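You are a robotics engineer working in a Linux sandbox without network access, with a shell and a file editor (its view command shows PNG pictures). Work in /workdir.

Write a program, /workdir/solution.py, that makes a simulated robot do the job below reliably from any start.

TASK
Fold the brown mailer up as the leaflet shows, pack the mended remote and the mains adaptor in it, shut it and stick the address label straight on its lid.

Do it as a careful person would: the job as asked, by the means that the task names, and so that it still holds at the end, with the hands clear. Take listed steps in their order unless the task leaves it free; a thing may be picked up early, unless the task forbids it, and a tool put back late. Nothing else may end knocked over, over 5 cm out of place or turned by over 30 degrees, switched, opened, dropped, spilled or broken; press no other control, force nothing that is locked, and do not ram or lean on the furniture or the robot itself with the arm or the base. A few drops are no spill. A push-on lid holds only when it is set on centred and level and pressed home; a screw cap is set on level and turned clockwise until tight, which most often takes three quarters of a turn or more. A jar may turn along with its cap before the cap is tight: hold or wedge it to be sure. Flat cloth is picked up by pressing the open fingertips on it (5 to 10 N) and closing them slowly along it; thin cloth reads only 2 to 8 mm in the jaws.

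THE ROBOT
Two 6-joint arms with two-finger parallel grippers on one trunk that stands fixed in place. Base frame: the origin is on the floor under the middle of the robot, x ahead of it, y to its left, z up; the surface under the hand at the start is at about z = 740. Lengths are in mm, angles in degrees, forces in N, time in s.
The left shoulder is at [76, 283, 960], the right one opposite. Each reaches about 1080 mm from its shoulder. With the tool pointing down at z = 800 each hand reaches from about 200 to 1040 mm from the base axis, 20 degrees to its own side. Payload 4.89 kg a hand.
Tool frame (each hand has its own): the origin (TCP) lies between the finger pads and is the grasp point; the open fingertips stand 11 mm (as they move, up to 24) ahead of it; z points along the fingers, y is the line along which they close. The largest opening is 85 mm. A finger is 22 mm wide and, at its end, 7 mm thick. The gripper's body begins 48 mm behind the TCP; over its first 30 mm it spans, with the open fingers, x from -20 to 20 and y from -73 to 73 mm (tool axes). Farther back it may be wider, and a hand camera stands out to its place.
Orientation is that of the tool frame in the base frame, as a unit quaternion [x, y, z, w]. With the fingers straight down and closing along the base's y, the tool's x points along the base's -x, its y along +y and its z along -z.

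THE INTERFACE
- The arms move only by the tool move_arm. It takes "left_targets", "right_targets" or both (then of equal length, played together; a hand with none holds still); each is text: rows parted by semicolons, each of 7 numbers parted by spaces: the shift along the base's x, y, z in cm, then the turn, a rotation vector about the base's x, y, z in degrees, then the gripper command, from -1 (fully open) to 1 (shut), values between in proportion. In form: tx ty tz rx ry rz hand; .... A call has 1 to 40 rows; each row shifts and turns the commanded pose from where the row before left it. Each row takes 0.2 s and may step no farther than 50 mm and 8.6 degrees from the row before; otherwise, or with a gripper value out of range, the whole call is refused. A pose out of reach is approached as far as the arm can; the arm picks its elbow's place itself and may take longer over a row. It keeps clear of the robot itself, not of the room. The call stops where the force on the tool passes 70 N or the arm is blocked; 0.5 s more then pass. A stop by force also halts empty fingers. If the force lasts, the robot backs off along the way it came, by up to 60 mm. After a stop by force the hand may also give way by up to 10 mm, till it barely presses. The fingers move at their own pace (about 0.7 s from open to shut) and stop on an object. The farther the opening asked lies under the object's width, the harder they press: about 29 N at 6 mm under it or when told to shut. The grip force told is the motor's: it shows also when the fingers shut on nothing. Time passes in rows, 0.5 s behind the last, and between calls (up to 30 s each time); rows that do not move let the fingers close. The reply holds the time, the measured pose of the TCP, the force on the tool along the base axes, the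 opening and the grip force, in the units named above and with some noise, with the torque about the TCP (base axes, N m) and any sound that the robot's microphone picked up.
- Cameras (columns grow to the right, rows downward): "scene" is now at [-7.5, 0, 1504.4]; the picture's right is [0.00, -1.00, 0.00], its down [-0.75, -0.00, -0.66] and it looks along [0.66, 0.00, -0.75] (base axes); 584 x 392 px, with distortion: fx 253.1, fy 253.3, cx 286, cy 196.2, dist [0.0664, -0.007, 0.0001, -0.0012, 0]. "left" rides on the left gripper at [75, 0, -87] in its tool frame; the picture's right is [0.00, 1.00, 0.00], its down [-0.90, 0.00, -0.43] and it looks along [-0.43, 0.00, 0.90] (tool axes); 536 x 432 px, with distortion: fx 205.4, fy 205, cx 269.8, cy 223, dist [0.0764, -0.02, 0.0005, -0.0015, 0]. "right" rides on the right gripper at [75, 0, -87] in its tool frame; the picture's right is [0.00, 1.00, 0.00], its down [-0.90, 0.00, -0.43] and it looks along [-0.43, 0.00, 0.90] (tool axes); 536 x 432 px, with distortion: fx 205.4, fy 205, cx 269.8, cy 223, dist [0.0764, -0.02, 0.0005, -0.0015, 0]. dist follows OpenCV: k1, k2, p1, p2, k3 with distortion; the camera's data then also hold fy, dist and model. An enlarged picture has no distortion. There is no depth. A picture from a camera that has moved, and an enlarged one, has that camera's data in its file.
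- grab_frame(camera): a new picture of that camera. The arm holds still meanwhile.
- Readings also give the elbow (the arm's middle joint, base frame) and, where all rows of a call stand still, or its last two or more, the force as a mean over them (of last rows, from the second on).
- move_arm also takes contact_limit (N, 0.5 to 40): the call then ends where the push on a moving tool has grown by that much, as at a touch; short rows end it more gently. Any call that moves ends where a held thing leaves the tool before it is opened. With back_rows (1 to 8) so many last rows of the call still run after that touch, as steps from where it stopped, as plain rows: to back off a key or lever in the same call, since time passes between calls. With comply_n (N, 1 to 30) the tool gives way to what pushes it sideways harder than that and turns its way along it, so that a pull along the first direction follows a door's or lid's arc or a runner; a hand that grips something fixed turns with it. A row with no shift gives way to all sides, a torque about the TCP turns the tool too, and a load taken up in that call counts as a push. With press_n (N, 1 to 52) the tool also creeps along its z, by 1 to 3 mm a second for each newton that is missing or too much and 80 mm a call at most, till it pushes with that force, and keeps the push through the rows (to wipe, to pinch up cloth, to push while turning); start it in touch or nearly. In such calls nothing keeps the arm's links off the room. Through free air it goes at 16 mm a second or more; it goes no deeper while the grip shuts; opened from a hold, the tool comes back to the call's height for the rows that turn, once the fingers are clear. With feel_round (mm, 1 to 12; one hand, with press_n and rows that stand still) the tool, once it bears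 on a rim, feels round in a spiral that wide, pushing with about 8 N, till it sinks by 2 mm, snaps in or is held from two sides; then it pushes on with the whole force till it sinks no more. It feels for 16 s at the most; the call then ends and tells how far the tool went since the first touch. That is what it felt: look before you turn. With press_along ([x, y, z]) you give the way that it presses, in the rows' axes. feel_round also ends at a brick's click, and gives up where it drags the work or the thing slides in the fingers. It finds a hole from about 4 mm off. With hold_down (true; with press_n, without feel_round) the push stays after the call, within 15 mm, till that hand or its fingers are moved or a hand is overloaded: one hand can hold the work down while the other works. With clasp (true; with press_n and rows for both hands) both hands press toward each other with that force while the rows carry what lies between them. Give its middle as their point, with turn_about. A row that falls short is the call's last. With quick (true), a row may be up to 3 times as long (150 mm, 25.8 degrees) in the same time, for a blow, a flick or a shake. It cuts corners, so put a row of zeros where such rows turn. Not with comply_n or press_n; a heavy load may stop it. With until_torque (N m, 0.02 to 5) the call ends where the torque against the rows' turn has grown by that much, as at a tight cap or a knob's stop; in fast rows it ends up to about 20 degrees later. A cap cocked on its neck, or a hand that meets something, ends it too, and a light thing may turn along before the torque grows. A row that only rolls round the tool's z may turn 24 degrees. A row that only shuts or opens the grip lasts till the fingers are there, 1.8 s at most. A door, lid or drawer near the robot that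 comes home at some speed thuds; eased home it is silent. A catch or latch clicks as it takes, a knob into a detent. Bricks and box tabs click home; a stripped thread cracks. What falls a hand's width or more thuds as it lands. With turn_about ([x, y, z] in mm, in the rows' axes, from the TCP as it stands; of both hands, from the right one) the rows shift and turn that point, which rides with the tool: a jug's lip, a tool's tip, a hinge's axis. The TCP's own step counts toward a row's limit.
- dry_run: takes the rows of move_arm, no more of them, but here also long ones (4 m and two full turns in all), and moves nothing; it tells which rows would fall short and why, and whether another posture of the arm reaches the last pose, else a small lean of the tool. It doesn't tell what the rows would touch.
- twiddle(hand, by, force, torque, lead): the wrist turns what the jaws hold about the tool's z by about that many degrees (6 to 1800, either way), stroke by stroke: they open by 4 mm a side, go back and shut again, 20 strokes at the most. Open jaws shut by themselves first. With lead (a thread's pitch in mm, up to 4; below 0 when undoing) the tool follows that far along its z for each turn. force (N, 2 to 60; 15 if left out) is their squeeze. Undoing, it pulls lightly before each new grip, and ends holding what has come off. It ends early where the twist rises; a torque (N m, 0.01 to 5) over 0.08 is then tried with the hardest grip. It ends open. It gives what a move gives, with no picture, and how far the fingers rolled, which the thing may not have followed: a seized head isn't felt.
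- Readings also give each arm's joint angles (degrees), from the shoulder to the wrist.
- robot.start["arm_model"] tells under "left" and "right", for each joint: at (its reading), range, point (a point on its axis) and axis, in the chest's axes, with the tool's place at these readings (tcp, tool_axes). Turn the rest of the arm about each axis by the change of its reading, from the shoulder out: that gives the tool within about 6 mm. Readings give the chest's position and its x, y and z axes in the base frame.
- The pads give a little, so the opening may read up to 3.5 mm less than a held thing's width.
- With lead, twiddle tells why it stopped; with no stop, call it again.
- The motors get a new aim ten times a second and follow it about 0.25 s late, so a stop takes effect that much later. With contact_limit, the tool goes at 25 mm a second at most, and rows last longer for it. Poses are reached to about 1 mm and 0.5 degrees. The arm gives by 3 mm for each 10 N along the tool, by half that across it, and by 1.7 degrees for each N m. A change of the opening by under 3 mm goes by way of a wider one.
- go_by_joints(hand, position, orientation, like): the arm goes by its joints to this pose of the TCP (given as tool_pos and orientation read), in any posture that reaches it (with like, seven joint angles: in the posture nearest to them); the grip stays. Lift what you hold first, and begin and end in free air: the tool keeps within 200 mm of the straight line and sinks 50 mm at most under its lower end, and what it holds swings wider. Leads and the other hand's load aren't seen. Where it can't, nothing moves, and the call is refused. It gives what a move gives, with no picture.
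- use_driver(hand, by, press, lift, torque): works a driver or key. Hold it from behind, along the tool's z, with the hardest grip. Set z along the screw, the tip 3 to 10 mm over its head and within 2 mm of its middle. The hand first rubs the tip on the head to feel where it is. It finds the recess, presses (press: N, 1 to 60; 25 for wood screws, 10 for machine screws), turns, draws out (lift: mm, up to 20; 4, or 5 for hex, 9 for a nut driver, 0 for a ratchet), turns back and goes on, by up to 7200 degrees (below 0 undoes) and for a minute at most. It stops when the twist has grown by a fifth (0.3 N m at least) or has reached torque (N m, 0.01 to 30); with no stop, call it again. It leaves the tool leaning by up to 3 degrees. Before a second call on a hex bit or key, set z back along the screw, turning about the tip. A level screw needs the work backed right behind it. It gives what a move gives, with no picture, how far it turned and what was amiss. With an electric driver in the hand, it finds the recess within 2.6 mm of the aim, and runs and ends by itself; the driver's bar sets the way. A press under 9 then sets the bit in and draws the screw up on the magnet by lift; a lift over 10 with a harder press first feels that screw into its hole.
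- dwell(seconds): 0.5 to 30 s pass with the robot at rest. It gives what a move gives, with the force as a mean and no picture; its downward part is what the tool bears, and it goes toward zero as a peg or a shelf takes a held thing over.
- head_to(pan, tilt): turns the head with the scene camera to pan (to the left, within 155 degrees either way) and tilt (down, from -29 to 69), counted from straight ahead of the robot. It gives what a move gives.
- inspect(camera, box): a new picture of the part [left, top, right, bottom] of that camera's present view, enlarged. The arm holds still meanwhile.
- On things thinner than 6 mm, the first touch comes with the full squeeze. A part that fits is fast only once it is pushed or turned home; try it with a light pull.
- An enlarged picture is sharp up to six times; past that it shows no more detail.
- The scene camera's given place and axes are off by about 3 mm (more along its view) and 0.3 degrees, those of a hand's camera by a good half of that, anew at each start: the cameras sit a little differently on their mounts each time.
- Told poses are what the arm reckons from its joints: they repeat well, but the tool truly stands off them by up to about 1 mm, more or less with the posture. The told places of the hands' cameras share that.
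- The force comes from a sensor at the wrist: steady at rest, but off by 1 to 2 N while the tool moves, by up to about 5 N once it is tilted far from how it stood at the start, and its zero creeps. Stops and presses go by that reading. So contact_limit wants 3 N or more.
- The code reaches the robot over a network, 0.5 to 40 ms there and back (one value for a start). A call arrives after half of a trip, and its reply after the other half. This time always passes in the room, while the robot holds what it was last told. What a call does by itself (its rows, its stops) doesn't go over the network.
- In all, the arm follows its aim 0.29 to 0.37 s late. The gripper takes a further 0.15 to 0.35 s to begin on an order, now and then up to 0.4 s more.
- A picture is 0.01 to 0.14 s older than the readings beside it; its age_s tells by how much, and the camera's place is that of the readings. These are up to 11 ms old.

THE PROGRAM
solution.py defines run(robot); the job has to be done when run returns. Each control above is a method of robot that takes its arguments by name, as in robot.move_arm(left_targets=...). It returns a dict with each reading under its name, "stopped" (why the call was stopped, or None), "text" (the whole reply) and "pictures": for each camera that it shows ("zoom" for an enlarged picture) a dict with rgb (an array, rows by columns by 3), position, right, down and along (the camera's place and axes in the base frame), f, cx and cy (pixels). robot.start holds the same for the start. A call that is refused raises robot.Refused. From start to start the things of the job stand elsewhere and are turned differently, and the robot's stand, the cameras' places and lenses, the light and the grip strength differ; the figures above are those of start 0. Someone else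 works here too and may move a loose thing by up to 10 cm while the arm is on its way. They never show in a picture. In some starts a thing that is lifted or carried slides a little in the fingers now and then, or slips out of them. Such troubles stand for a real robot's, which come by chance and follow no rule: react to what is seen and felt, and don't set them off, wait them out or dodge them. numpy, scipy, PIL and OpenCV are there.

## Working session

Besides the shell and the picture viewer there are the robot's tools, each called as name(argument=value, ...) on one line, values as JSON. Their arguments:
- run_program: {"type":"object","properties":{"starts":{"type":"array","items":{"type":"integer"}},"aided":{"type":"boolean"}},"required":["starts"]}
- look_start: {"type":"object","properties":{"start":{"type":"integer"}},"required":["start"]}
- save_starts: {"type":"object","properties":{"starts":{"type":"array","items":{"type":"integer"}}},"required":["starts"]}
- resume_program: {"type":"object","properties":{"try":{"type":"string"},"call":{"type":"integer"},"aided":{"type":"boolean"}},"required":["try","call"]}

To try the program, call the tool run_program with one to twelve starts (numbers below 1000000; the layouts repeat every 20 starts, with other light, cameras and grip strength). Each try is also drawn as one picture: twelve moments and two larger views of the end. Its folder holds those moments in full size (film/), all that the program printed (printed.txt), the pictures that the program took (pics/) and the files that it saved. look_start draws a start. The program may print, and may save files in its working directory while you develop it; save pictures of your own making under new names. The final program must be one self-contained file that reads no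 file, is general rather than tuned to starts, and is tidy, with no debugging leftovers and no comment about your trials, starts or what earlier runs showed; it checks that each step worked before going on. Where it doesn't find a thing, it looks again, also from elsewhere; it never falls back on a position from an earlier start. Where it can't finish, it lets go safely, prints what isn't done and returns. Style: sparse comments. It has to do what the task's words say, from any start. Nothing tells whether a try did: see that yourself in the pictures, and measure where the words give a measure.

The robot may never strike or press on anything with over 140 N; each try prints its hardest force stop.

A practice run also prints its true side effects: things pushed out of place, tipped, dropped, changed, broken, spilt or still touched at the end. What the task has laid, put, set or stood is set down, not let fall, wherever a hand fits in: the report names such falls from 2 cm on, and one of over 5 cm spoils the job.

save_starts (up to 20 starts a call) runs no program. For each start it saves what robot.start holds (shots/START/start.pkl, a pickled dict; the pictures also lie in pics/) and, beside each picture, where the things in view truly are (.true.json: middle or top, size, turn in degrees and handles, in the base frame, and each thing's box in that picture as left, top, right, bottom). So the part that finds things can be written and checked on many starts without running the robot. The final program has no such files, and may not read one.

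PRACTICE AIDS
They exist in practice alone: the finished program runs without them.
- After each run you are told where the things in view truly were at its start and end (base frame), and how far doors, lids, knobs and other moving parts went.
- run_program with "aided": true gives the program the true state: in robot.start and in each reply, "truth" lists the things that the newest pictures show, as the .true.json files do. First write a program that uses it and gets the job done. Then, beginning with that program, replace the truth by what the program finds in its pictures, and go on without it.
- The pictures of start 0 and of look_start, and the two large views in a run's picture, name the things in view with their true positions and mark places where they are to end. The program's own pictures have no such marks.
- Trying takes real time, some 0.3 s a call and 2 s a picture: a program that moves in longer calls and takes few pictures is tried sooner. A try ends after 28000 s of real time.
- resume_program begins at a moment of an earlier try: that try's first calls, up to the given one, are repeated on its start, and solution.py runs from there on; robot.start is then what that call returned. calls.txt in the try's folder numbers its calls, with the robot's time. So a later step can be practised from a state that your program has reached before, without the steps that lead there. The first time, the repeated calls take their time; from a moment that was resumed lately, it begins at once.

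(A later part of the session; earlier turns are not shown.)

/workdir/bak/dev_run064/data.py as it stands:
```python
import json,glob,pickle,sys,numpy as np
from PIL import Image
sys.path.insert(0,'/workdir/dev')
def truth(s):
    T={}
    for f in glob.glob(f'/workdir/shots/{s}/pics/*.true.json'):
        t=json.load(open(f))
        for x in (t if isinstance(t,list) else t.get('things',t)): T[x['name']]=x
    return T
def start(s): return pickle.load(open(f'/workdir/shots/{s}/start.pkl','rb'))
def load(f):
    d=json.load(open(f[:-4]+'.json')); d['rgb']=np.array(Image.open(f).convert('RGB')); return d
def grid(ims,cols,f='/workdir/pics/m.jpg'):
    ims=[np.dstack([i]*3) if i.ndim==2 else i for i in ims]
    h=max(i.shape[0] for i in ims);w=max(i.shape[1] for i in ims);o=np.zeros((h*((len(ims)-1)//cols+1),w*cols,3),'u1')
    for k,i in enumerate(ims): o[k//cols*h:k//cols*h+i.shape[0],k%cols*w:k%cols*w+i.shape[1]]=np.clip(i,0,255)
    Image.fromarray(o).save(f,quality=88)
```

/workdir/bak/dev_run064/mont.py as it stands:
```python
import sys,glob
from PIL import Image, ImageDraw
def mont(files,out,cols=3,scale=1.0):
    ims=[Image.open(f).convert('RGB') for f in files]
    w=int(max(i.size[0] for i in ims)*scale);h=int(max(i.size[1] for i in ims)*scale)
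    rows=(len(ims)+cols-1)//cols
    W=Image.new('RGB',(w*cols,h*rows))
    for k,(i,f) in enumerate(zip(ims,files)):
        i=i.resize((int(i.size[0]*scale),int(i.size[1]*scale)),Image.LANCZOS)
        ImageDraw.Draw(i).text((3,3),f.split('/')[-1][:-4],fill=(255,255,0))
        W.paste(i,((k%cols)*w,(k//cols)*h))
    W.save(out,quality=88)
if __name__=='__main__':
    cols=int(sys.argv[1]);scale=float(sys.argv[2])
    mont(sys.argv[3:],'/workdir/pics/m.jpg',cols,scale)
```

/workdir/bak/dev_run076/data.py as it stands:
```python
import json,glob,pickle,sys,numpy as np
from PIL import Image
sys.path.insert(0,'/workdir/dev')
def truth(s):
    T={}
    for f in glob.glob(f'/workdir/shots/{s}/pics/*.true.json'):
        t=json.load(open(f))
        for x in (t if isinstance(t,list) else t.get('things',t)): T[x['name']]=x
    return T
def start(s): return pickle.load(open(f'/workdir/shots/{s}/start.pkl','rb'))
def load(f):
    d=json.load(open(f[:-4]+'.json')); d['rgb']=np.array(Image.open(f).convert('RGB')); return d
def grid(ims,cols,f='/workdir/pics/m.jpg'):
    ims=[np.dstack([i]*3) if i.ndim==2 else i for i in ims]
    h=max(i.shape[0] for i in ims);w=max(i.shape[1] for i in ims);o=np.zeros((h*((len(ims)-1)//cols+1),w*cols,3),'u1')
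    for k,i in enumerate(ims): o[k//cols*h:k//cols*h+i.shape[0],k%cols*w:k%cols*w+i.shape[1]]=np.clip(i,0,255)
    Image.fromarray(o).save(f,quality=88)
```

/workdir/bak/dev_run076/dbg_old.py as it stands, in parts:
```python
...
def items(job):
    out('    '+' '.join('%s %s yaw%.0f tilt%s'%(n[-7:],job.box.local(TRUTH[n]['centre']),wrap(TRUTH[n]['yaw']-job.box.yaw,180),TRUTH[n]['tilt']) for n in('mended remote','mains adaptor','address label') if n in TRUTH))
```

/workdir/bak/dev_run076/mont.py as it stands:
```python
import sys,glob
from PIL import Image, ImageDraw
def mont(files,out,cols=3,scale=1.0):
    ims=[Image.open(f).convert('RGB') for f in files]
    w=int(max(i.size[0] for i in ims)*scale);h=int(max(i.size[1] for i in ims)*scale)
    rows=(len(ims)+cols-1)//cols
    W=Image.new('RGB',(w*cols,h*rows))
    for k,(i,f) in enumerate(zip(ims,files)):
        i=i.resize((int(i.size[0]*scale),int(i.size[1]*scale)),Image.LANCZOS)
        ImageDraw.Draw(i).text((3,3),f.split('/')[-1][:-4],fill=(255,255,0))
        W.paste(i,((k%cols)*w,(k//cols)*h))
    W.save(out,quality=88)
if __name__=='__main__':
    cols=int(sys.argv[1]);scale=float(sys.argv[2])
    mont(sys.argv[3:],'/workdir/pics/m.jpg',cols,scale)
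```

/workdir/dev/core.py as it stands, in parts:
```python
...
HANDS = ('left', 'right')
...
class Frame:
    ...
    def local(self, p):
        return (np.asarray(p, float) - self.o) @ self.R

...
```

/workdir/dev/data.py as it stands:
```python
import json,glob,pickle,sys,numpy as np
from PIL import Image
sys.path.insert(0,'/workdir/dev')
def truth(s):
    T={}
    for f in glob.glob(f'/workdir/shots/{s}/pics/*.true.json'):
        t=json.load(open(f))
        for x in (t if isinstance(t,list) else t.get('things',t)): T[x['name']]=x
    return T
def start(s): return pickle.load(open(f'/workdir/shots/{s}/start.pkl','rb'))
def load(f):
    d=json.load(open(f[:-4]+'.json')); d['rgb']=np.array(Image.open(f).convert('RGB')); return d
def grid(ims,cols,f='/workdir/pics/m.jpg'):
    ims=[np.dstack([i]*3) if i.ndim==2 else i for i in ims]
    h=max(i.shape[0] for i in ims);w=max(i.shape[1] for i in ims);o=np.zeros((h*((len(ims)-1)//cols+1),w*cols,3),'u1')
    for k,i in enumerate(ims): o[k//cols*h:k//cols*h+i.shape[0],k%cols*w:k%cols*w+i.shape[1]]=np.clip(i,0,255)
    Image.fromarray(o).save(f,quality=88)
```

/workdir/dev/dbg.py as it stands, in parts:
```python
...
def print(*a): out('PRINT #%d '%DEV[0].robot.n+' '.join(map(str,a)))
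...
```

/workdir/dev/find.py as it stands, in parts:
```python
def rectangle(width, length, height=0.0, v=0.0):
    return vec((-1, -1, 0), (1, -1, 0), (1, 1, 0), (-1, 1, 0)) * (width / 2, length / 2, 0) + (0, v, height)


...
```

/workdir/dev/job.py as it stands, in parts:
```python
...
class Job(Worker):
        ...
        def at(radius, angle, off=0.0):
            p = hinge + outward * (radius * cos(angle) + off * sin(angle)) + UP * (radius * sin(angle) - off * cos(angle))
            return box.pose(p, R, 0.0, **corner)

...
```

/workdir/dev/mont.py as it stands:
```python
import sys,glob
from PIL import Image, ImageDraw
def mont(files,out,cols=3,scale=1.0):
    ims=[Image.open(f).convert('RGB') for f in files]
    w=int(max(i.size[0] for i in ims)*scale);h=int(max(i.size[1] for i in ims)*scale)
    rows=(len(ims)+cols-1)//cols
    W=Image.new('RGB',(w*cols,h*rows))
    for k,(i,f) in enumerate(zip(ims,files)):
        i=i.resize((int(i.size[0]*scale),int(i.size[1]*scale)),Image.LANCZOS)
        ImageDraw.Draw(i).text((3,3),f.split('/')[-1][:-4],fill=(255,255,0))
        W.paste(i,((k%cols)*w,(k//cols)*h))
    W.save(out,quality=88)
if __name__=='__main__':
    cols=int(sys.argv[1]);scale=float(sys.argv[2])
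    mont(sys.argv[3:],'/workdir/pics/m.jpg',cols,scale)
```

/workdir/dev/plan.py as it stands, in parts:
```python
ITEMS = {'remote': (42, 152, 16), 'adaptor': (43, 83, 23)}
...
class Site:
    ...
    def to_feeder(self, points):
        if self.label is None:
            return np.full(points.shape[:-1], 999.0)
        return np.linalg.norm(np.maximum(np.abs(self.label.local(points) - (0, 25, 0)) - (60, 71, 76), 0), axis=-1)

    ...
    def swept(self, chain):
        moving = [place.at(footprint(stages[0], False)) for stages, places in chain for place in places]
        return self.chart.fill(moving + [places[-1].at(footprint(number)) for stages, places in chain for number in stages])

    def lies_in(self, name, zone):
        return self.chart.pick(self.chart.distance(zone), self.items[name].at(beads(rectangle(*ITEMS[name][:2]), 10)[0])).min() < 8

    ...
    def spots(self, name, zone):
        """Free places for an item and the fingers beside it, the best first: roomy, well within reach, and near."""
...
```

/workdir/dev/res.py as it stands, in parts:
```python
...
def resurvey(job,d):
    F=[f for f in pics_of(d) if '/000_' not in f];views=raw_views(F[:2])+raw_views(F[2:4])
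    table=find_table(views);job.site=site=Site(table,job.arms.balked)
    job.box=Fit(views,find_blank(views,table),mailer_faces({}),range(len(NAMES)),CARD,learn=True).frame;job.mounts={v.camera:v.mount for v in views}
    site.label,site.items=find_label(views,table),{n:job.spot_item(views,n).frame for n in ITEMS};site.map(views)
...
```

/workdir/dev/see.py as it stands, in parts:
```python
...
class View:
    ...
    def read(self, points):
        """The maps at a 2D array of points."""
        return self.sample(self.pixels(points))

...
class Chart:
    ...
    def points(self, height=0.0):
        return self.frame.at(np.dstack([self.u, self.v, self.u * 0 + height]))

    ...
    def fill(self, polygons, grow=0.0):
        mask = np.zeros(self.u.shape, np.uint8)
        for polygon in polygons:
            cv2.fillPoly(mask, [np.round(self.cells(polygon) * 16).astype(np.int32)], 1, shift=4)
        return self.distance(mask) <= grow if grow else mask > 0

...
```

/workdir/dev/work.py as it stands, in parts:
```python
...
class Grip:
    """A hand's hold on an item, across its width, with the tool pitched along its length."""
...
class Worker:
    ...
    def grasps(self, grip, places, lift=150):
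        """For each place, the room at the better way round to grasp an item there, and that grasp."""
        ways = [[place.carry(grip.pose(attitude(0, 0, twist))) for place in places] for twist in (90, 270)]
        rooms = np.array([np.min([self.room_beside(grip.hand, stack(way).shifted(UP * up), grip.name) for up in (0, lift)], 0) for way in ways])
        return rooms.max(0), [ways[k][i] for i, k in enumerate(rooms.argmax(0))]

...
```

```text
truly, at the start (base frame, mm): brown mailer middle [542.0, 34.0, 741.0], turned -52.0 degrees; mended remote middle [344.0, 230.0, 748.0], turned 132.0 degrees; brown mailer inside top [546.0, 37.0, 743.0], turned -52.0 degrees; mains adaptor middle [492.0, 320.0, 751.0], turned -162.0 degrees; address label middle [866.0, -128.0, 815.0], turned -12.0 degrees; brown mailer right front ear middle [547.0, -119.0, 741.0], turned to -0.0 degrees (shut 90.0, open 0.0); brown mailer right outer wall middle [624.0, -71.0, 741.0], turned to -0.0 degrees (shut 90.0, open 0.0); brown mailer right wall top middle [646.0, -99.0, 741.0], turned to 0.0 degrees (shut 90.0, open 0.0); brown mailer front wall middle [470.0, -22.0, 741.0], turned to 0.0 degrees (shut 90.0, open 0.0); brown mailer right inner wall middle [668.0, -127.0, 741.0], turned to 0.0 degrees (shut 90.0, open 0.0); brown mailer right back ear middle [690.0, -8.0, 741.0], turned to 0.0 degrees (shut 90.0, open 0.0); brown mailer back wall middle [615.0, 90.0, 741.0], turned to -0.0 degrees (shut 90.0, open 0.0); brown mailer left front ear middle [395.0, 76.0, 741.0], turned to -0.0 degrees (shut 90.0, open 0.0); brown mailer left lid wing middle [616.0, 236.0, 741.0], turned to 0.0 degrees (shut 90.0, open 0.0); brown mailer left inner wall middle [417.0, 196.0,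 741.0], turned to 0.0 degrees (shut 90.0, open 0.0); brown mailer left back ear middle [538.0, 187.0, 741.0], turned to 0.0 degrees (shut 90.0, open 0.0)
truly, at the end (base frame, mm): brown mailer middle [574.0, -21.0, 741.0], turned -58.0 degrees; address label middle [587.0, -36.0, 806.0], turned -57.0 degrees; brown mailer left wall top middle [522.0, 62.0, 807.0], turned to 84.7 degrees (shut 90.0, open 0.0); brown mailer right wall top middle [626.0, -104.0, 807.0], turned to 79.4 degrees (shut 90.0, open 0.0); brown mailer left lid wing middle [529.0, 55.0, 780.0], turned to 93.2 degrees (shut 90.0, open 0.0); brown mailer lid middle [575.0, -20.0, 804.0], turned to 92.1 degrees (shut 90.0, open 0.0); brown mailer left inner wall middle [524.0, 58.0, 775.0], turned to 94.6 degrees (shut 90.0, open 0.0); brown mailer left outer wall middle [520.0, 65.0, 774.0], turned to 89.6 degrees (shut 90.0, open 0.0); brown mailer right lid wing middle [624.0, -96.0, 780.0], turned to 89.7 degrees (shut 90.0, open 0.0); brown mailer left front ear middle [492.0, 43.0, 775.0], turned to 89.5 degrees (shut 90.0, open 0.0); brown mailer right inner wall middle [624.0, -100.0, 776.0], turned to 99.9 degrees (shut 90.0, open 0.0); brown mailer right outer wall middle [628.0, -106.0, 774.0], turned to 89.7 degrees (shut 90.0, open 0.0); brown mailer right front ear middle [596.0, -122.0, 775.0], turned to 89.5 degrees (shut 90.0, open 0.0); brown mailer back wall middle [624.0, 11.0, 774.0], turned to 90.2 degrees (shut 90.0, open 0.0); brown mailer tuck flap middle [527.0, -51.0, 773.0], turned to 87.3 degrees (shut 90.0, open 0.0); brown mailer front wall middle [522.0, -54.0, 774.0], turned to 84.8 degrees (shut 90.0, open 0.0)
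truly, parts that move: brown mailer right front ear turns from 90 (shut) to 0 (open) degrees: -0 at the start, -19.2 to 150.7 on the way, 89.5 at the end; brown mailer right outer wall turns from 90 (shut) to 0 (open) degrees: -0 at the start, -0.1 to 90.1 on the way, 89.7 at the end; brown mailer right wall top turns from 90 (shut) to 0 (open) degrees: 0 at the start, -0.8 to 83.4 on the way, 79.4 at the end; brown mailer front wall turns from 90 (shut) to 0 (open) degrees: 0 at the start, 0 to 143.4 on the way, 84.8 at the end; brown mailer right inner wall turns from 90 (shut) to 0 (open) degrees: 0 at the start, -0.1 to 110.7 on the way, 99.9 at the end; brown mailer right back ear turns from 90 (shut) to 0 (open) degrees: 0 at the start, -50 to 150.5 on the way, 89.5 at the end; brown mailer back wall turns from 90 (shut) to 0 (open) degrees: -0 at the start, -0.1 to 152.5 on the way, 90.2 at the end; brown mailer left front ear turns from 90 (shut) to 0 (open) degrees: -0 at the start, -19.2 to 149.5 on the way, 89.5 at the end
Trying again to pack the remote: the remote slipped out.

start 217: the program ran to its end; ended at 12 s after 11 calls; force stops 0; side effects: none; picture: runs/084_start217/film.png
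truly, at the start (base frame, mm): brown mailer middle [711.0, 115.0, 741.0], turned -145.0 degrees; mended remote middle [551.0, 262.0, 748.0], turned -23.0 degrees; brown mailer inside top [714.0, 112.0, 743.0], turned -145.0 degrees; mains adaptor middle [691.0, 379.0, 751.0], turned -149.0 degrees; address label middle [840.0, -256.0, 815.0], turned -64.0 degrees; brown mailer right lid wing middle [724.0, -99.0, 741.0], turned to 0.0 degrees (shut 90.0, open 0.0); brown mailer right back ear middle [662.0, -30.0, 741.0], turned to 0.0 degrees (shut 90.0, open 0.0); brown mailer right wall top middle [573.0, 17.0, 741.0], turned to 0.0 degrees (shut 90.0, open 0.0); brown mailer right inner wall middle [544.0, -3.0, 741.0], turned to 0.0 degrees (shut 90.0, open 0.0); brown mailer lid middle [816.0, -33.0, 741.0], turned to -0.0 degrees (shut 90.0, open 0.0); brown mailer right outer wall middle [602.0, 38.0, 741.0], turned to -0.0 degrees (shut 90.0, open 0.0); brown mailer back wall middle [764.0, 40.0, 741.0], turned to -0.0 degrees (shut 90.0, open 0.0); label feeder middle [873.0, -240.0, 777.0], turned -64.0 degrees; brown mailer tuck flap middle [866.0, -103.0, 741.0], turned to -0.0 degrees (shut 90.0, open 0.0); brown mailer front wall middle [659.0, 190.0, 741.0], turned to 0.0 degrees (shut 90.0, open 0.0); brown mailer left front ear middle [760.0, 260.0, 741.0], turned to -0.0 degrees (shut 90.0, open 0.0)
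truly, at the end (base frame, mm): brown mailer middle [711.0, 115.0, 741.0], turned -145.0 degrees; mended remote middle [551.0, 262.0, 748.0], turned -23.0 degrees; brown mailer inside top [714.0, 112.0, 743.0], turned -145.0 degrees; mains adaptor middle [691.0, 379.0, 751.0], turned -149.0 degrees; address label middle [840.0, -256.0, 815.0], turned -64.0 degrees; brown mailer lid middle [816.0, -33.0, 741.0], turned to -0.0 degrees (shut 90.0, open 0.0); brown mailer right lid wing middle [724.0, -99.0, 741.0], turned to 0.0 degrees (shut 90.0, open 0.0); brown mailer front wall middle [659.0, 190.0, 741.0], turned to 0.0 degrees (shut 90.0, open 0.0); brown mailer right front ear middle [558.0, 117.0, 741.0], turned to -0.0 degrees (shut 90.0, open 0.0); brown mailer tuck flap middle [866.0, -103.0, 741.0], turned to -0.0 degrees (shut 90.0, open 0.0); label feeder middle [873.0, -240.0, 777.0], turned -64.0 degrees; brown mailer right outer wall middle [602.0, 38.0, 741.0], turned to -0.0 degrees (shut 90.0, open 0.0); brown mailer back wall middle [764.0, 40.0, 741.0], turned to -0.0 degrees (shut 90.0, open 0.0); brown mailer right back ear middle [662.0, -30.0, 741.0], turned to 0.0 degrees (shut 90.0, open 0.0); brown mailer right wall top middle [573.0, 17.0, 741.0], turned to 0.0 degrees (shut 90.0, open 0.0); brown mailer left lid wing middle [909.0, 32.0, 741.0], turned to 0.0 degrees (shut 90.0, open 0.0)
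truly, parts that move: brown mailer right lid wing turns from 90 (shut) to 0 (open) degrees: 0 at the start, 0 to 0 on the way, 0 at the end; brown mailer right back ear turns from 90 (shut) to 0 (open) degrees: 0 at the start, 0 to 0 on the way, 0 at the end; brown mailer right wall top turns from 90 (shut) to 0 (open) degrees: 0 at the start, 0 to 0 on the way, 0 at the end; brown mailer right inner wall turns from 90 (shut) to 0 (open) degrees: 0 at the start, 0 to 0 on the way, 0 at the end; brown mailer lid turns from 90 (shut) to 0 (open) degrees: -0 at the start, -0 to -0 on the way, -0 at the end; brown mailer right outer wall turns from 90 (shut) to 0 (open) degrees: -0 at the start, -0 to -0 on the way, -0 at the end; brown mailer back wall turns from 90 (shut) to 0 (open) degrees: -0 at the start, -0 to -0 on the way, -0 at the end; brown mailer tuck flap turns from 90 (shut) to 0 (open) degrees: -0 at the start, -0 to -0 on the way, -0 at the end
Stopped: there is no place to put the remote aside. Not done: crease the right wing, crease the left wing, crease the tuck flap, raise the back wall, raise the front wall, lock the right side, lock the left side, pack the remote, pack the adaptor, shut the lid, stick the label on, press the label down.

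start 219: the program ran to its end; ended at 1203 s after 636 calls; force stops 0; side effects: none; picture: runs/084_start219/film.png
truly, at the start (base frame, mm): brown mailer middle [674.0, 80.0, 741.0], turned -69.0 degrees; mended remote middle [411.0, 173.0, 748.0], turned 131.0 degrees; brown mailer inside top [677.0, 81.0, 743.0], turned -69.0 degrees; mains adaptor middle [545.0, -74.0, 751.0], turned 165.0 degrees; address label middle [940.0, -190.0, 815.0], turned -37.0 degrees; brown mailer left inner wall middle [599.0, 271.0, 741.0], turned to 0.0 degrees (shut 90.0, open 0.0); brown mailer left wall top middle [612.0, 238.0, 741.0], turned to 0.0 degrees (shut 90.0, open 0.0); brown mailer left outer wall middle [625.0, 204.0, 741.0], turned to -0.0 degrees (shut 90.0, open 0.0); brown mailer left front ear middle [545.0, 162.0, 741.0], turned to -0.0 degrees (shut 90.0, open 0.0); brown mailer left back ear middle [713.0, 228.0, 741.0], turned to 0.0 degrees (shut 90.0, open 0.0); brown mailer right inner wall middle [748.0, -111.0, 741.0], turned to 0.0 degrees (shut 90.0, open 0.0); brown mailer front wall middle [589.0, 47.0, 741.0], turned to 0.0 degrees (shut 90.0, open 0.0); brown mailer right wall top middle [735.0, -78.0, 741.0], turned to 0.0 degrees (shut 90.0, open 0.0); brown mailer right front ear middle [635.0, -68.0, 741.0], turned to -0.0 degrees (shut 90.0, open 0.0); brown mailer left lid wing middle [802.0, 252.0, 741.0], turned to 0.0 degrees (shut 90.0, open 0.0); brown mailer back wall middle [759.0, 113.0, 741.0], turned to -0.0 degrees (shut 90.0, open 0.0)
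truly, at the end (base frame, mm): brown mailer middle [574.0, -23.0, 741.0], turned -56.0 degrees; address label middle [586.0, -39.0, 806.0], turned -57.0 degrees; brown mailer left wall top middle [519.0, 58.0, 807.0], turned to 89.4 degrees (shut 90.0, open 0.0); brown mailer right wall top middle [628.0, -104.0, 807.0], turned to 87.7 degrees (shut 90.0, open 0.0); brown mailer left lid wing middle [525.0, 51.0, 780.0], turned to 93.2 degrees (shut 90.0, open 0.0); brown mailer lid middle [574.0, -22.0, 804.0], turned to 91.2 degrees (shut 90.0, open 0.0); brown mailer left outer wall middle [517.0, 61.0, 774.0], turned to 89.6 degrees (shut 90.0, open 0.0); brown mailer left inner wall middle [521.0, 55.0, 775.0], turned to 89.9 degrees (shut 90.0, open 0.0); brown mailer right lid wing middle [624.0, -97.0, 780.0], turned to 89.7 degrees (shut 90.0, open 0.0); brown mailer left front ear middle [490.0, 39.0, 775.0], turned to 89.5 degrees (shut 90.0, open 0.0); brown mailer right outer wall middle [630.0, -106.0, 774.0], turned to 89.6 degrees (shut 90.0, open 0.0); brown mailer right inner wall middle [626.0, -101.0, 775.0], turned to 91.7 degrees (shut 90.0, open 0.0); brown mailer right front ear middle [598.0, -123.0, 775.0], turned to 89.5 degrees (shut 90.0, open 0.0); brown mailer back wall middle [622.0, 10.0, 774.0], turned to 91.1 degrees (shut 90.0, open 0.0); brown mailer tuck flap middle [527.0, -54.0, 773.0], turned to 88.3 degrees (shut 90.0, open 0.0); brown mailer front wall middle [522.0, -57.0, 774.0], turned to 84.8 degrees (shut 90.0, open 0.0)
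truly, parts that move: brown mailer left inner wall turns from 90 (shut) to 0 (open) degrees: 0 at the start, -0.1 to 110 on the way, 89.9 at the end; brown mailer left wall top turns from 90 (shut) to 0 (open) degrees: 0 at the start, -0.1 to 93.2 on the way, 89.4 at the end; brown mailer left outer wall turns from 90 (shut) to 0 (open) degrees: -0 at the start, -0 to 90.4 on the way, 89.6 at the end; brown mailer left front ear turns from 90 (shut) to 0 (open) degrees: -0 at the start, -22.1 to 149.9 on the way, 89.5 at the end; brown mailer left back ear turns from 90 (shut) to 0 (open) degrees: 0 at the start, -62.8 to 150.4 on the way, 89.5 at the end; brown mailer right inner wall turns from 90 (shut) to 0 (open) degrees: 0 at the start, 0 to 110.9 on the way, 91.7 at the end; brown mailer front wall turns from 90 (shut) to 0 (open) degrees: 0 at the start, 0 to 144.4 on the way, 84.8 at the end; brown mailer right wall top turns from 90 (shut) to 0 (open) degrees: 0 at the start, -0.9 to 91.7 on the way, 87.7 at the end

start 233: the program ran to its end; ended at 1213 s after 634 calls; force stops 0; side effects: none; picture: runs/084_start233/film.png
truly, at the start (base frame, mm): brown mailer middle [363.0, -378.0, 741.0], turned -59.0 degrees; mended remote middle [424.0, -71.0, 748.0], turned -133.0 degrees; brown mailer inside top [367.0, -375.0, 743.0], turned -59.0 degrees; mains adaptor middle [621.0, -112.0, 751.0], turned 135.0 degrees; address label middle [431.0, -730.0, 815.0], turned -55.0 degrees; brown mailer right outer wall middle [432.0, -492.0, 741.0], turned to -0.0 degrees (shut 90.0, open 0.0); brown mailer right wall top middle [451.0, -522.0, 741.0], turned to 0.0 degrees (shut 90.0, open 0.0); brown mailer right front ear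 middle [350.0, -530.0, 741.0], turned to -0.0 degrees (shut 90.0, open 0.0); brown mailer right inner wall middle [469.0, -553.0, 741.0], turned to 0.0 degrees (shut 90.0, open 0.0); brown mailer right back ear middle [504.0, -437.0, 741.0], turned to 0.0 degrees (shut 90.0, open 0.0); brown mailer front wall middle [285.0, -425.0, 741.0], turned to 0.0 degrees (shut 90.0, open 0.0); label feeder middle [461.0, -709.0, 777.0], turned -55.0 degrees; brown mailer back wall middle [442.0, -330.0, 741.0], turned to -0.0 degrees (shut 90.0, open 0.0); brown mailer left lid wing middle [460.0, -186.0, 741.0], turned to 0.0 degrees (shut 90.0, open 0.0); brown mailer right lid wing middle [578.0, -381.0, 741.0], turned to 0.0 degrees (shut 90.0, open 0.0); brown mailer left back ear middle [376.0, -225.0, 741.0], turned to 0.0 degrees (shut 90.0, open 0.0)
truly, at the end (base frame, mm): address label middle [432.0, -232.0, 806.0], turned -150.0 degrees; brown mailer left wall top middle [533.0, -174.0, 807.0], turned to 86.4 degrees (shut 90.0, open 0.0); brown mailer lid middle [448.0, -224.0, 804.0], turned to 92.0 degrees (shut 90.0, open 0.0); brown mailer left front ear middle [515.0, -144.0, 775.0], turned to 89.5 degrees (shut 90.0, open 0.0); brown mailer front wall middle [417.0, -169.0, 774.0], turned to 85.6 degrees (shut 90.0, open 0.0); brown mailer tuck flap middle [420.0, -174.0, 773.0], turned to 87.4 degrees (shut 90.0, open 0.0); brown mailer left inner wall middle [529.0, -176.0, 775.0], turned to 92.9 degrees (shut 90.0, open 0.0); brown mailer left outer wall middle [535.0, -173.0, 774.0], turned to 89.6 degrees (shut 90.0, open 0.0); brown mailer right wall top middle [363.0, -271.0, 807.0], turned to 85.7 degrees (shut 90.0, open 0.0); brown mailer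 back wall middle [477.0, -274.0, 774.0], turned to 90.3 degrees (shut 90.0, open 0.0); brown mailer right lid wing middle [371.0, -268.0, 780.0], turned to 90.2 degrees (shut 90.0, open 0.0); brown mailer right inner wall middle [366.0, -269.0, 775.0], turned to 93.7 degrees (shut 90.0, open 0.0); brown mailer right outer wall middle [360.0, -272.0, 774.0], turned to 89.6 degrees (shut 90.0, open 0.0); brown mailer right front ear middle [345.0, -240.0, 775.0], turned to 89.5 degrees (shut 90.0, open 0.0); label feeder middle [461.0, -709.0, 777.0], turned -55.0 degrees
truly, parts that move: brown mailer right outer wall turns from 90 (shut) to 0 (open) degrees: -0 at the start, -0 to 90.4 on the way, 89.6 at the end; brown mailer right wall top turns from 90 (shut) to 0 (open) degrees: 0 at the start, 0 to 87 on the way, 85.7 at the end; brown mailer right front ear turns from 90 (shut) to 0 (open) degrees: -0 at the start, -21.3 to 150.5 on the way, 89.5 at the end; brown mailer right inner wall turns from 90 (shut) to 0 (open) degrees: 0 at the start, -0.2 to 120.3 on the way, 93.7 at the end; brown mailer right back ear turns from 90 (shut) to 0 (open) degrees: 0 at the start, -51.2 to 150.2 on the way, 89.5 at the end; brown mailer front wall turns from 90 (shut) to 0 (open) degrees: 0 at the start, 0 to 144.1 on the way, 85.6 at the end; brown mailer back wall turns from 90 (shut) to 0 (open) degrees: -0 at the start, -0.1 to 152.8 on the way, 90.3 at the end; brown mailer left lid wing turns from 90 (shut) to 0 (open) degrees: 0 at the start, 0 to 160.4 on the way, 89.9 at the end
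```

```bash
cd /workdir; ls runs/084_start220 runs/084_start217 runs/084_start217/pics; for s in 220 221 206 208 210 214; do echo == $s; grep -n -i "stop\|force" runs/084_start$s/calls.txt | head -3 | cut -c1-260; done; head -5 runs/084_start220/calls.txt | cut -c1-200; sed -n 250,470p dev/work.py
```

```text
runs/084_start217:
calls.txt
film
film.png
pics
printed.txt
solution.py

runs/084_start217/pics:
000_left.json
000_left.png
000_right.json
000_right.png
000_scene.json
000_scene.png
006_left.json
006_left.png
007_right.json
007_right.png
012_left.json
012_left.png
013_right.json
013_right.png

runs/084_start220:
calls.txt
film
film.png
pics
printed.txt
solution.py
== 220
== 221
== 206
== 208
== 210
== 214
1 5.4 s move_arm
2 5.5 s dry_run
3 7.1 s move_arm
4 8.1 s dwell
5 8.1 s grab_frame
        arms, handles = self.arms, [(0, -62.5, 42, 0, -3, 0)] * self.is_open_box()
        handles += [(87 * s, 185, 22, 0, 0, 90) for s in (-1, 1) if 'back' not in self.angles and self.angles.get(('wing', s), 0) > 75]
        grips = [{h: stance(*handle, twist + half, 30)} for *handle, twist in handles for half in (0, 180) for h in HANDS]
        grip = max(grips, key=lambda grip: self.reach(grip, places, False), default=None)
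        places = places[1:self.reach(grip, places, False)[0]] if grip else []
        if not places:
            return False
        (hand, pose), = grip.items()
        self.travel(self.alone(hand, self.box.carry(pose)))
        self.fix([hand])
        arms.settle(hand, self.box.carry(pose), 10)
        self.pinch(hand, 'card')
        arms.move({hand: [place.carry(pose).opened(0) for place in places]}, 8)
        self.box = places[-1]
        self.let_go(hand, 24, 45)
        return True

    def slide(self, places):
        """Slides the mailer under two fingertips. The one that moves less presses less, or it would brake the turn."""
        arms, twist = self.arms, 90 + wrap(self.site.table.yaw - places[len(places) // 2].yaw)
        spots = vec((-133, 0), (133, 0), (-204, 0), (204, 0), (0, -91), *[(0, 181)] * ('back' not in self.angles))
        spots, w, most = (vec((-97, 0), (97, 0)), 68, 14) if self.is_shut() else (spots, 3, self.weight)
        ways = []
        for (a, b), lean in itertools.product(itertools.permutations(spots, 2), (0, 15)):
            if np.linalg.norm(a - b) > 190:
                grip = {'left': stance(*a, w, *unit(a - b) * lean, twist), 'right': stance(*b, w, *unit(b - a) * lean, twist)}
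                count, merit = self.reach(grip, places[:10], True)
                ways.append((count, merit - 2 * lean, grip))
        count, _, grip = max(ways, key=lambda way: way[:2])
        if count < 2 or self.is_open_box():
            raise Trouble('the mailer is out of reach')
        self.travel({h: self.box.carry(pose) for h, pose in grip.items()})
        self.fix()
        for h, pose in grip.items():
            arms.settle(h, self.box.carry(pose).shifted(UP * 8), 10)
        stroke = {h: math.dist(self.box.carry(pose).p, places[count - 1].carry(pose).p) + 1 for h, pose in grip.items()}
        wanted = {h: arms.force(h)[2] + 6 + (most - 6) * stroke[h] / max(stroke.values()) for h in grip}
        sink = {h: 0.0 for h in grip}
        for place in [self.box] * 3 + places[1:count]:
            try:
                arms.move({h: place.carry(pose).shifted(-UP * sink[h]) for h, pose in grip.items()}, 4)
            except Slip:
                self.weight = max(14, self.weight - 3)
                break
            sink = {h: sink[h] + (wanted[h] - arms.force(h)[2]) * GIVE for h in grip}
        self.box = self.box.toward(place, 0.78)
        arms.move({h: arms.aim[h].shifted(UP * (sink[h] + 5)) for h in grip}, 6)

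    def drag(self, number, goal):
        if not self.tow(self.site.way(number, self.box, goal)):
            self.slide(self.site.way(number, self.box, self.box.toward(goal, 1 + min(0.25, 15 / self.box.offset(goal)))))
        self.overview()

    def room_beside(self, hand, pose, name):
        """The room that a hand has at an item, with the raised card and the other item counted in."""
        faces = [self.box.at(face) for face in mailer_faces(self.angles)]
        faces += [place.at(block(*ITEMS[other])[-1]) for other, place in self.site.items.items() if other != name]
        points = np.vstack([beads(face, 12)[0] for face in faces])
        shape, room = self.site.room(hand, pose.opened(pose.gap + 8))
        gaps = KDTree(points[points[:, 2] > TABLE_Z + 8]).query(shape[..., :15, :3])[0] - shape[..., :15, 3]
        return np.minimum(room, gaps.min(-1))

    def grasps(self, grip, places, lift=150):
        """For each place, the room at the better way round to grasp an item there, and that grasp."""
        ways = [[place.carry(grip.pose(attitude(0, 0, twist))) for place in places] for twist in (90, 270)]
        rooms = np.array([np.min([self.room_beside(grip.hand, stack(way).shifted(UP * up), grip.name) for up in (0, lift)], 0) for way in ways])
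        return rooms.max(0), [ways[k][i] for i, k in enumerate(rooms.argmax(0))]

    def grips(self, name):
        """The ways in which an item can be taken where it lies."""
        if self.load:
            return [self.load]
        grips = [Grip(hand, name, pitch) for pitch in (0, 18, -18) for hand in HANDS]
        rooms = [self.grasps(grip, [self.site.items[name]])[0][0] for grip in grips]
        if self.on_edge == name:
            self.nudge(name, ITEMS[name][::-1], ((90, 33), (270, 33)), 32, 20)
        elif max(rooms) < 0:
            self.nudge(name, ITEMS[name], itertools.product((0, 90, 180, 270), range(40, 201, 20)), 6, 0)
        if max(rooms) < -25:
            raise Trouble('the %s is out of reach' % name)
        return [grip for grip, room in zip(grips, rooms) if room > min(0, max(rooms) - 1)]

    def nudge(self, name, size, strokes, height, slack):
        """Pushes an item to where the fingers can get round it, if one of the strokes does. Pushed high up, it tips flat."""
        arms, site, place, (width, length, _) = self.arms, self.site, self.site.items[name], size
        free, options = site.free(name, site.chart.fill([self.box.at(hull(mailer_faces(self.angles)))])), []
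        for yaw, far in strokes:
            way, half = place.moved(0, 0, yaw), (width if yaw % 180 else length) / 2
            goal = Frame(*way.at((0, far, 0)), place.yaw)
            at_goal = min(max(self.grasps(Grip(h, name, 0), [goal])[0][0] for h in HANDS),
                          site.chart.pick(free, goal.at(rectangle(*ITEMS[name][:2]))).min() - 9)
            for hand, twist, lean in itertools.product(HANDS, (0, 180), (0, -15, 15)):
                path = [way.pose((0, v - half - 7, w), attitude(lean, 0, twist))
                        for v, w in ((-12, 90), *[(v, height) for v in (-12, far / 2, far, far - 12)])]
                room = min(self.room_beside(hand, stack(path), name).min() + 5, at_goal)
                if room > -slack:
                    options.append((min(room, 15) - far / 50, hand, path, goal))
        if options:
            _, hand, path, goal = max(options, key=lambda option: option[0])
            self.travel(self.alone(hand, path[0]))
            arms.settle(hand, path[1].shifted(UP * 29))
            arms.settle(hand, path[1], 8)
            arms.move({hand: path[2:]}, 8, contact_limit=6)
            site.items[name] = goal
            self.seek(name)
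            raise Slip('the %s had to be pushed into a better place first' % name)

    def refit(self, hand, name):
        """Fits an item from close by, also as if it had slid along its length."""
        views, last = self.look([hand]), self.site.items[name]
        return max((fit_item(views, last.moved(0, v), ITEMS[name]) for v in sorted(range(-75, 76, 15), key=abs)), key=lambda fit: fit.found.sum())

    def pick(self, grip):
        arms, hand, name = self.arms, grip.hand, grip.name
        ready = lambda: self.grasps(grip, [self.site.items[name]])[1][0].opened(grip.width + 24)
        self.travel(self.alone(hand, ready()))
        for height in (None, 50, 50, 50):
            if height:
                arms.settle(hand, self.over(ready(), height), 20)
            fit = self.refit(hand, name)
            if not fit.share() > 0.6:
                self.seek(name)
                raise Slip('the %s is not where it was' % name)
            last, self.site.items[name] = self.site.items[name], fit.frame
            before, now = self.grasps(grip, [last, fit.frame])[0]
            if now < min(0, before - 5):
                raise Slip('the %s has moved' % name)
            if height and fit.frame.offset(last, 50) < 5:
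                break
        arms.settle(hand, self.over(ready(), 40))
        arms.settle(hand, ready(), 8)
        arms.grip(hand, 0)
        fit = self.refit(hand, name)
        if abs(arms.gap(hand) - grip.width) > 5 or fit.share() > 0.6 and fit.frame.offset(self.site.items[name], 0) > 8:
            raise Slip('the fingers missed the middle of the ' + name)
        self.load = grip
        arms.move({hand: arms.aim[hand].shifted(UP * 30)}, 8)
        self.check_load()

    def check_load(self):
        grip = self.load
        if self.arms.gap(grip.hand) < grip.width - 8:
            self.load = None
            self.seek(grip.name)
            raise Slip('the %s slipped out' % grip.name)

    def set_down(self, goal, play):
        """Lowers the load till it touches, and lets it go."""
        arms, grip, goal = self.arms, self.load, goal.opened(0)
        arms.settle(grip.hand, goal.shifted(UP * 20), 10)
        self.check_load()
        arms.touch(grip.hand, goal.shifted(-UP), 5)
        self.load = None
        self.let_go(grip.hand, grip.width + play, 85)

    def park(self, name, zone):
        """Sets an item down out of the mailer's way."""
        spots, options = self.site.spots(name, zone), []
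        for grip in self.grips(name) if spots else ():
            rooms, poses = self.grasps(grip, spots, 200)
            options += [(k + 20 * abs(grip.pitch), grip, spots[k], poses[k].opened(0)) for k in np.flatnonzero(rooms > 12)[:1]]
        if not options:
            raise Trouble('there is no place to put the %s aside' % name)
        _, grip, spot, goal = min(options, key=lambda option: option[0])
        if not self.load:
            self.pick(grip)
        self.travel(self.alone(grip.hand, goal), self.safe() + 10)
        self.check_load()
        self.set_down(goal, 20)
        self.site.items[name] = spot

    def make_room(self, number):
        """Moves the items and the mailer as far as a stage needs it."""
        site = self.site
        if number and site.margins(number, [self.box])[0] >= (-10 if self.is_shut() else 4):
            chain = [([number], [self.box])]
        else:
            chain = site.chain(number, self.box)
        zone = site.swept(chain)
        for name in sorted(site.items, key=lambda name: not self.load or name != self.load.name):
            if site.lies_in(name, zone) or self.load:
                self.park(name, zone)
        stages, (*_, goal) = chain[0]
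        for _ in range(10):
            off = self.box.offset(goal)
            if off < 12 or off < 30 and min(site.margins(k, [self.box])[0] for k in stages) > 10:
                return
            self.drag(number, goal)
        if site.margins(number, [self.box])[0] < 0:
            raise Slip('the mailer is not yet within reach')

    def withdraw(self):
        """Lets go of the card and takes the hands up."""
        arms = self.arms
        free = set(HANDS) - {self.holder and self.holder[0], self.load and self.load.hand}
        for hand in free:
            arms.sync(hand)
            if arms.gap(hand) > 1.4 and arms.tip(hand)[2] < TABLE_Z + self.safe():
                self.let_go(hand, min(85, arms.gap(hand) + 20), 45)
        self.rise(free, 90)
        self.rise(HANDS, 260)

    def recover(self):
        """After a slip, finds out how things stand."""
        self.withdraw()
        views, items = self.overview(), self.site.items
        for name in set(items) - {self.on_edge, self.load and self.load.name}:
            fit = fit_item(views, items[name], ITEMS[name]).share() < 0.4 and self.spot_item(views, name)
            if fit:
                items[name] = fit.frame

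    def give_up(self):
        with contextlib.suppress(Slip, Trouble, self.robot.Refused):
            self.withdraw()
            if self.load:
                goal = self.grasps(self.load, [self.site.items[self.load.name]])[1][0].opened(0)
                self.travel(self.alone(self.load.hand, goal))
                self.set_down(goal, 20)
```

View /workdir/runs/084_start216/film.png

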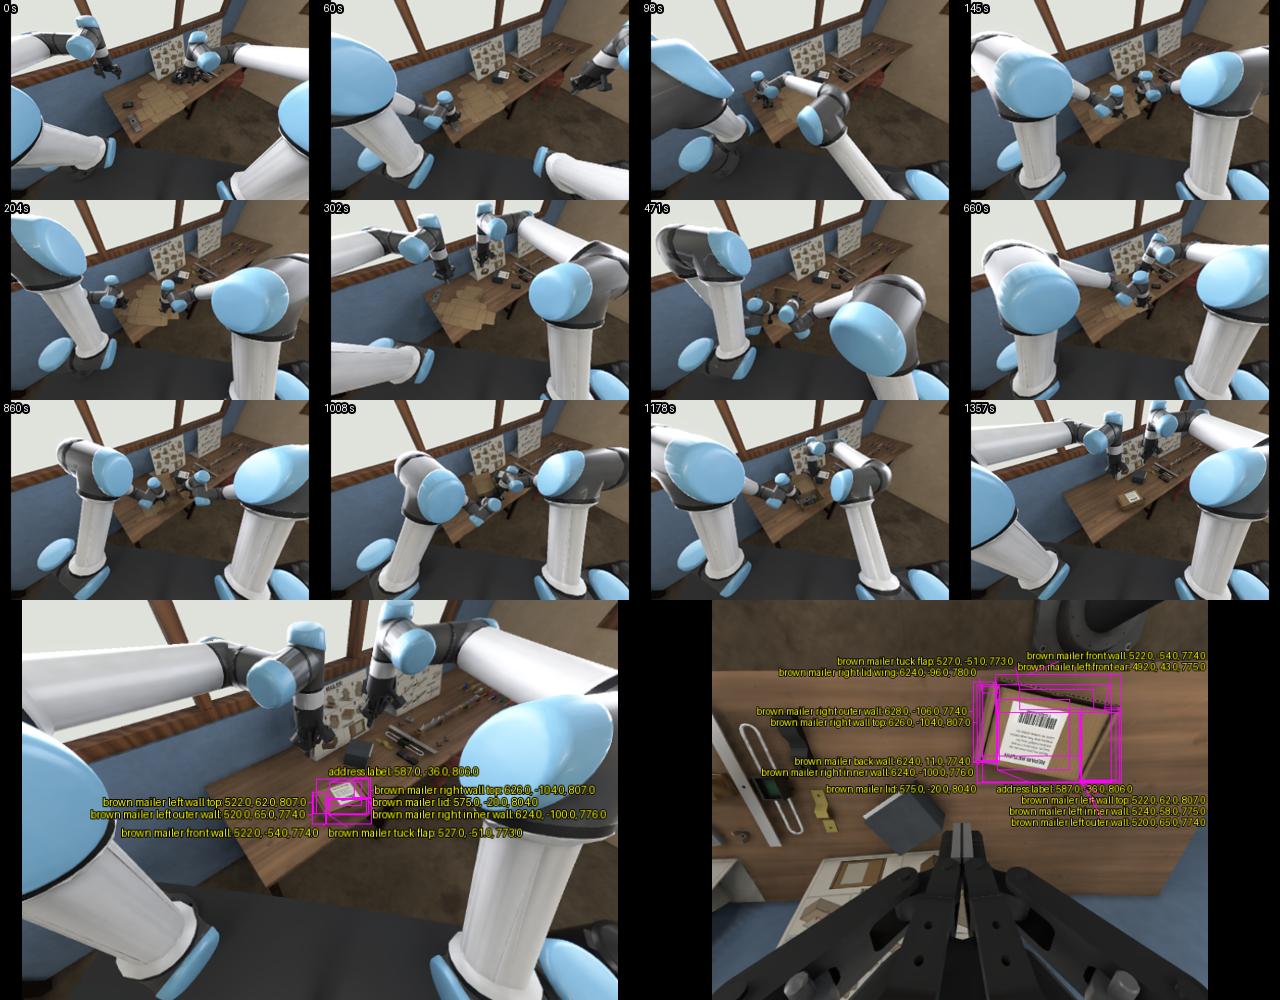

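```bash
cd /workdir/dev; cat > t32.py <<'E'
from data import *
import re,time,traceback,sys
src=''.join(open('/workdir/dev/%s.py'%n).read() for n in('core','see','find','plan','work','job','res'))
import pickle
exec(src)
np.set_printoptions(precision=0,suppress=True,linewidth=200)
class FA: balked={h:[] for h in HANDS}
def load(d):
    job=Job.__new__(Job);job.arms=FA();job.angles={};job.loose=();job.load=job.on_edge=job.holder=None
    resurvey(job,d);return job
if __name__=='__main__':
    job=load('084_start217');site=job.site
    pickle.dump((site.table.o,site.table.yaw,site.tall,site.clutter),open('s217.pkl','wb'))
    print('table',site.table.o,site.table.yaw,'box',site.table.local(job.box.o),job.box.yaw-site.table.yaw,{n:(site.table.local(f.o),f.yaw-site.table.yaw) for n,f in site.items.items()})
    chain=site.chain(0,job.box);zone=site.swept(chain)
    for st,w in chain: print(list(st),site.table.local(w[-1].o),w[-1].yaw-site.table.yaw)
    for name in ITEMS:
        sp=site.spots(name,zone);print(name,site.lies_in(name,zone),len(sp),[tuple(site.table.local(s.o)[:2].round()) for s in sp[:8]])
        if sp:
            for g in [Grip(hand, name, pitch) for pitch in (0, 18, -18) for hand in HANDS]:
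                print(g.hand,g.pitch,round(job.grasps(g,[site.items[name]])[0][0]),job.grasps(g,sp,200)[0].max().round(),job.grasps(g,sp,100)[0].max().round())
    img=np.dstack([zone*120+(site.top*60),(site.clutter<1)*200+site.top*40,(site.tall<1)*200+(site.to_feeder(site.chart.points())<1)*120]).astype(np.uint8)
    for n,f in site.items.items(): img[site.chart.fill([f.at(rectangle(*ITEMS[n][:2]))])>0]=255
    Image.fromarray(cv2.resize(img,None,fx=2,fy=2)[::-1]).save('/workdir/pics/z.png')
E
time python3 t32.py; python3 mont.py 2 1 ../runs/084_start217/pics/006_left.png ../runs/084_start217/pics/007_right.png ../pics/z.png
```

```text
table [303. 164. 740.] -45.5 box [322. 256.   0.] 260.79692361966795 {'remote': (array([106., 243.,   0.]), np.float64(22.561767754160833)), 'adaptor': (array([121., 426.,   0.]), np.float64(75.10869449907696))}
[0, 1, 2, 3] [200. 155.   0.] 300.0
[4, 5] [220. 185.   0.] -40.0
[6] [220. 140.   0.] -60.0
remote True 473 [(np.float64(180.0), np.float64(510.0)), (np.float64(150.0), np.float64(510.0)), (np.float64(165.0), np.float64(510.0)), (np.float64(165.0), np.float64(510.0)), (np.float64(195.0), np.float64(510.0)), (np.float64(705.0), np.float64(285.0)), (np.float64(750.0), np.float64(255.0)), (np.float64(750.0), np.float64(255.0))]
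left 0 66 -32.0 -13.0
right 0 58 -64.0 -41.0
left 18 64 -26.0 -1.0
right 18 62 -11.0 9.0
left -18 64 -26.0 0.0
right -18 64 -11.0 6.0
adaptor True 1351 [(np.float64(90.0), np.float64(465.0)), (np.float64(120.0), np.float64(480.0)), (np.float64(105.0), np.float64(480.0)), (np.float64(90.0), np.float64(465.0)), (np.float64(75.0), np.float64(465.0)), (np.float64(90.0), np.float64(480.0)), (np.float64(120.0), np.float64(480.0)), (np.float64(105.0), np.float64(480.0))]
left 0 62 73.0 73.0
right 0 -119 73.0 73.0
left 18 64 71.0 71.0
right 18 -89 71.0 71.0
left -18 64 71.0 71.0
right -18 -89 71.0 71.0
real	0m36.494s
user	0m33.934s
sys	0m3.145s
```

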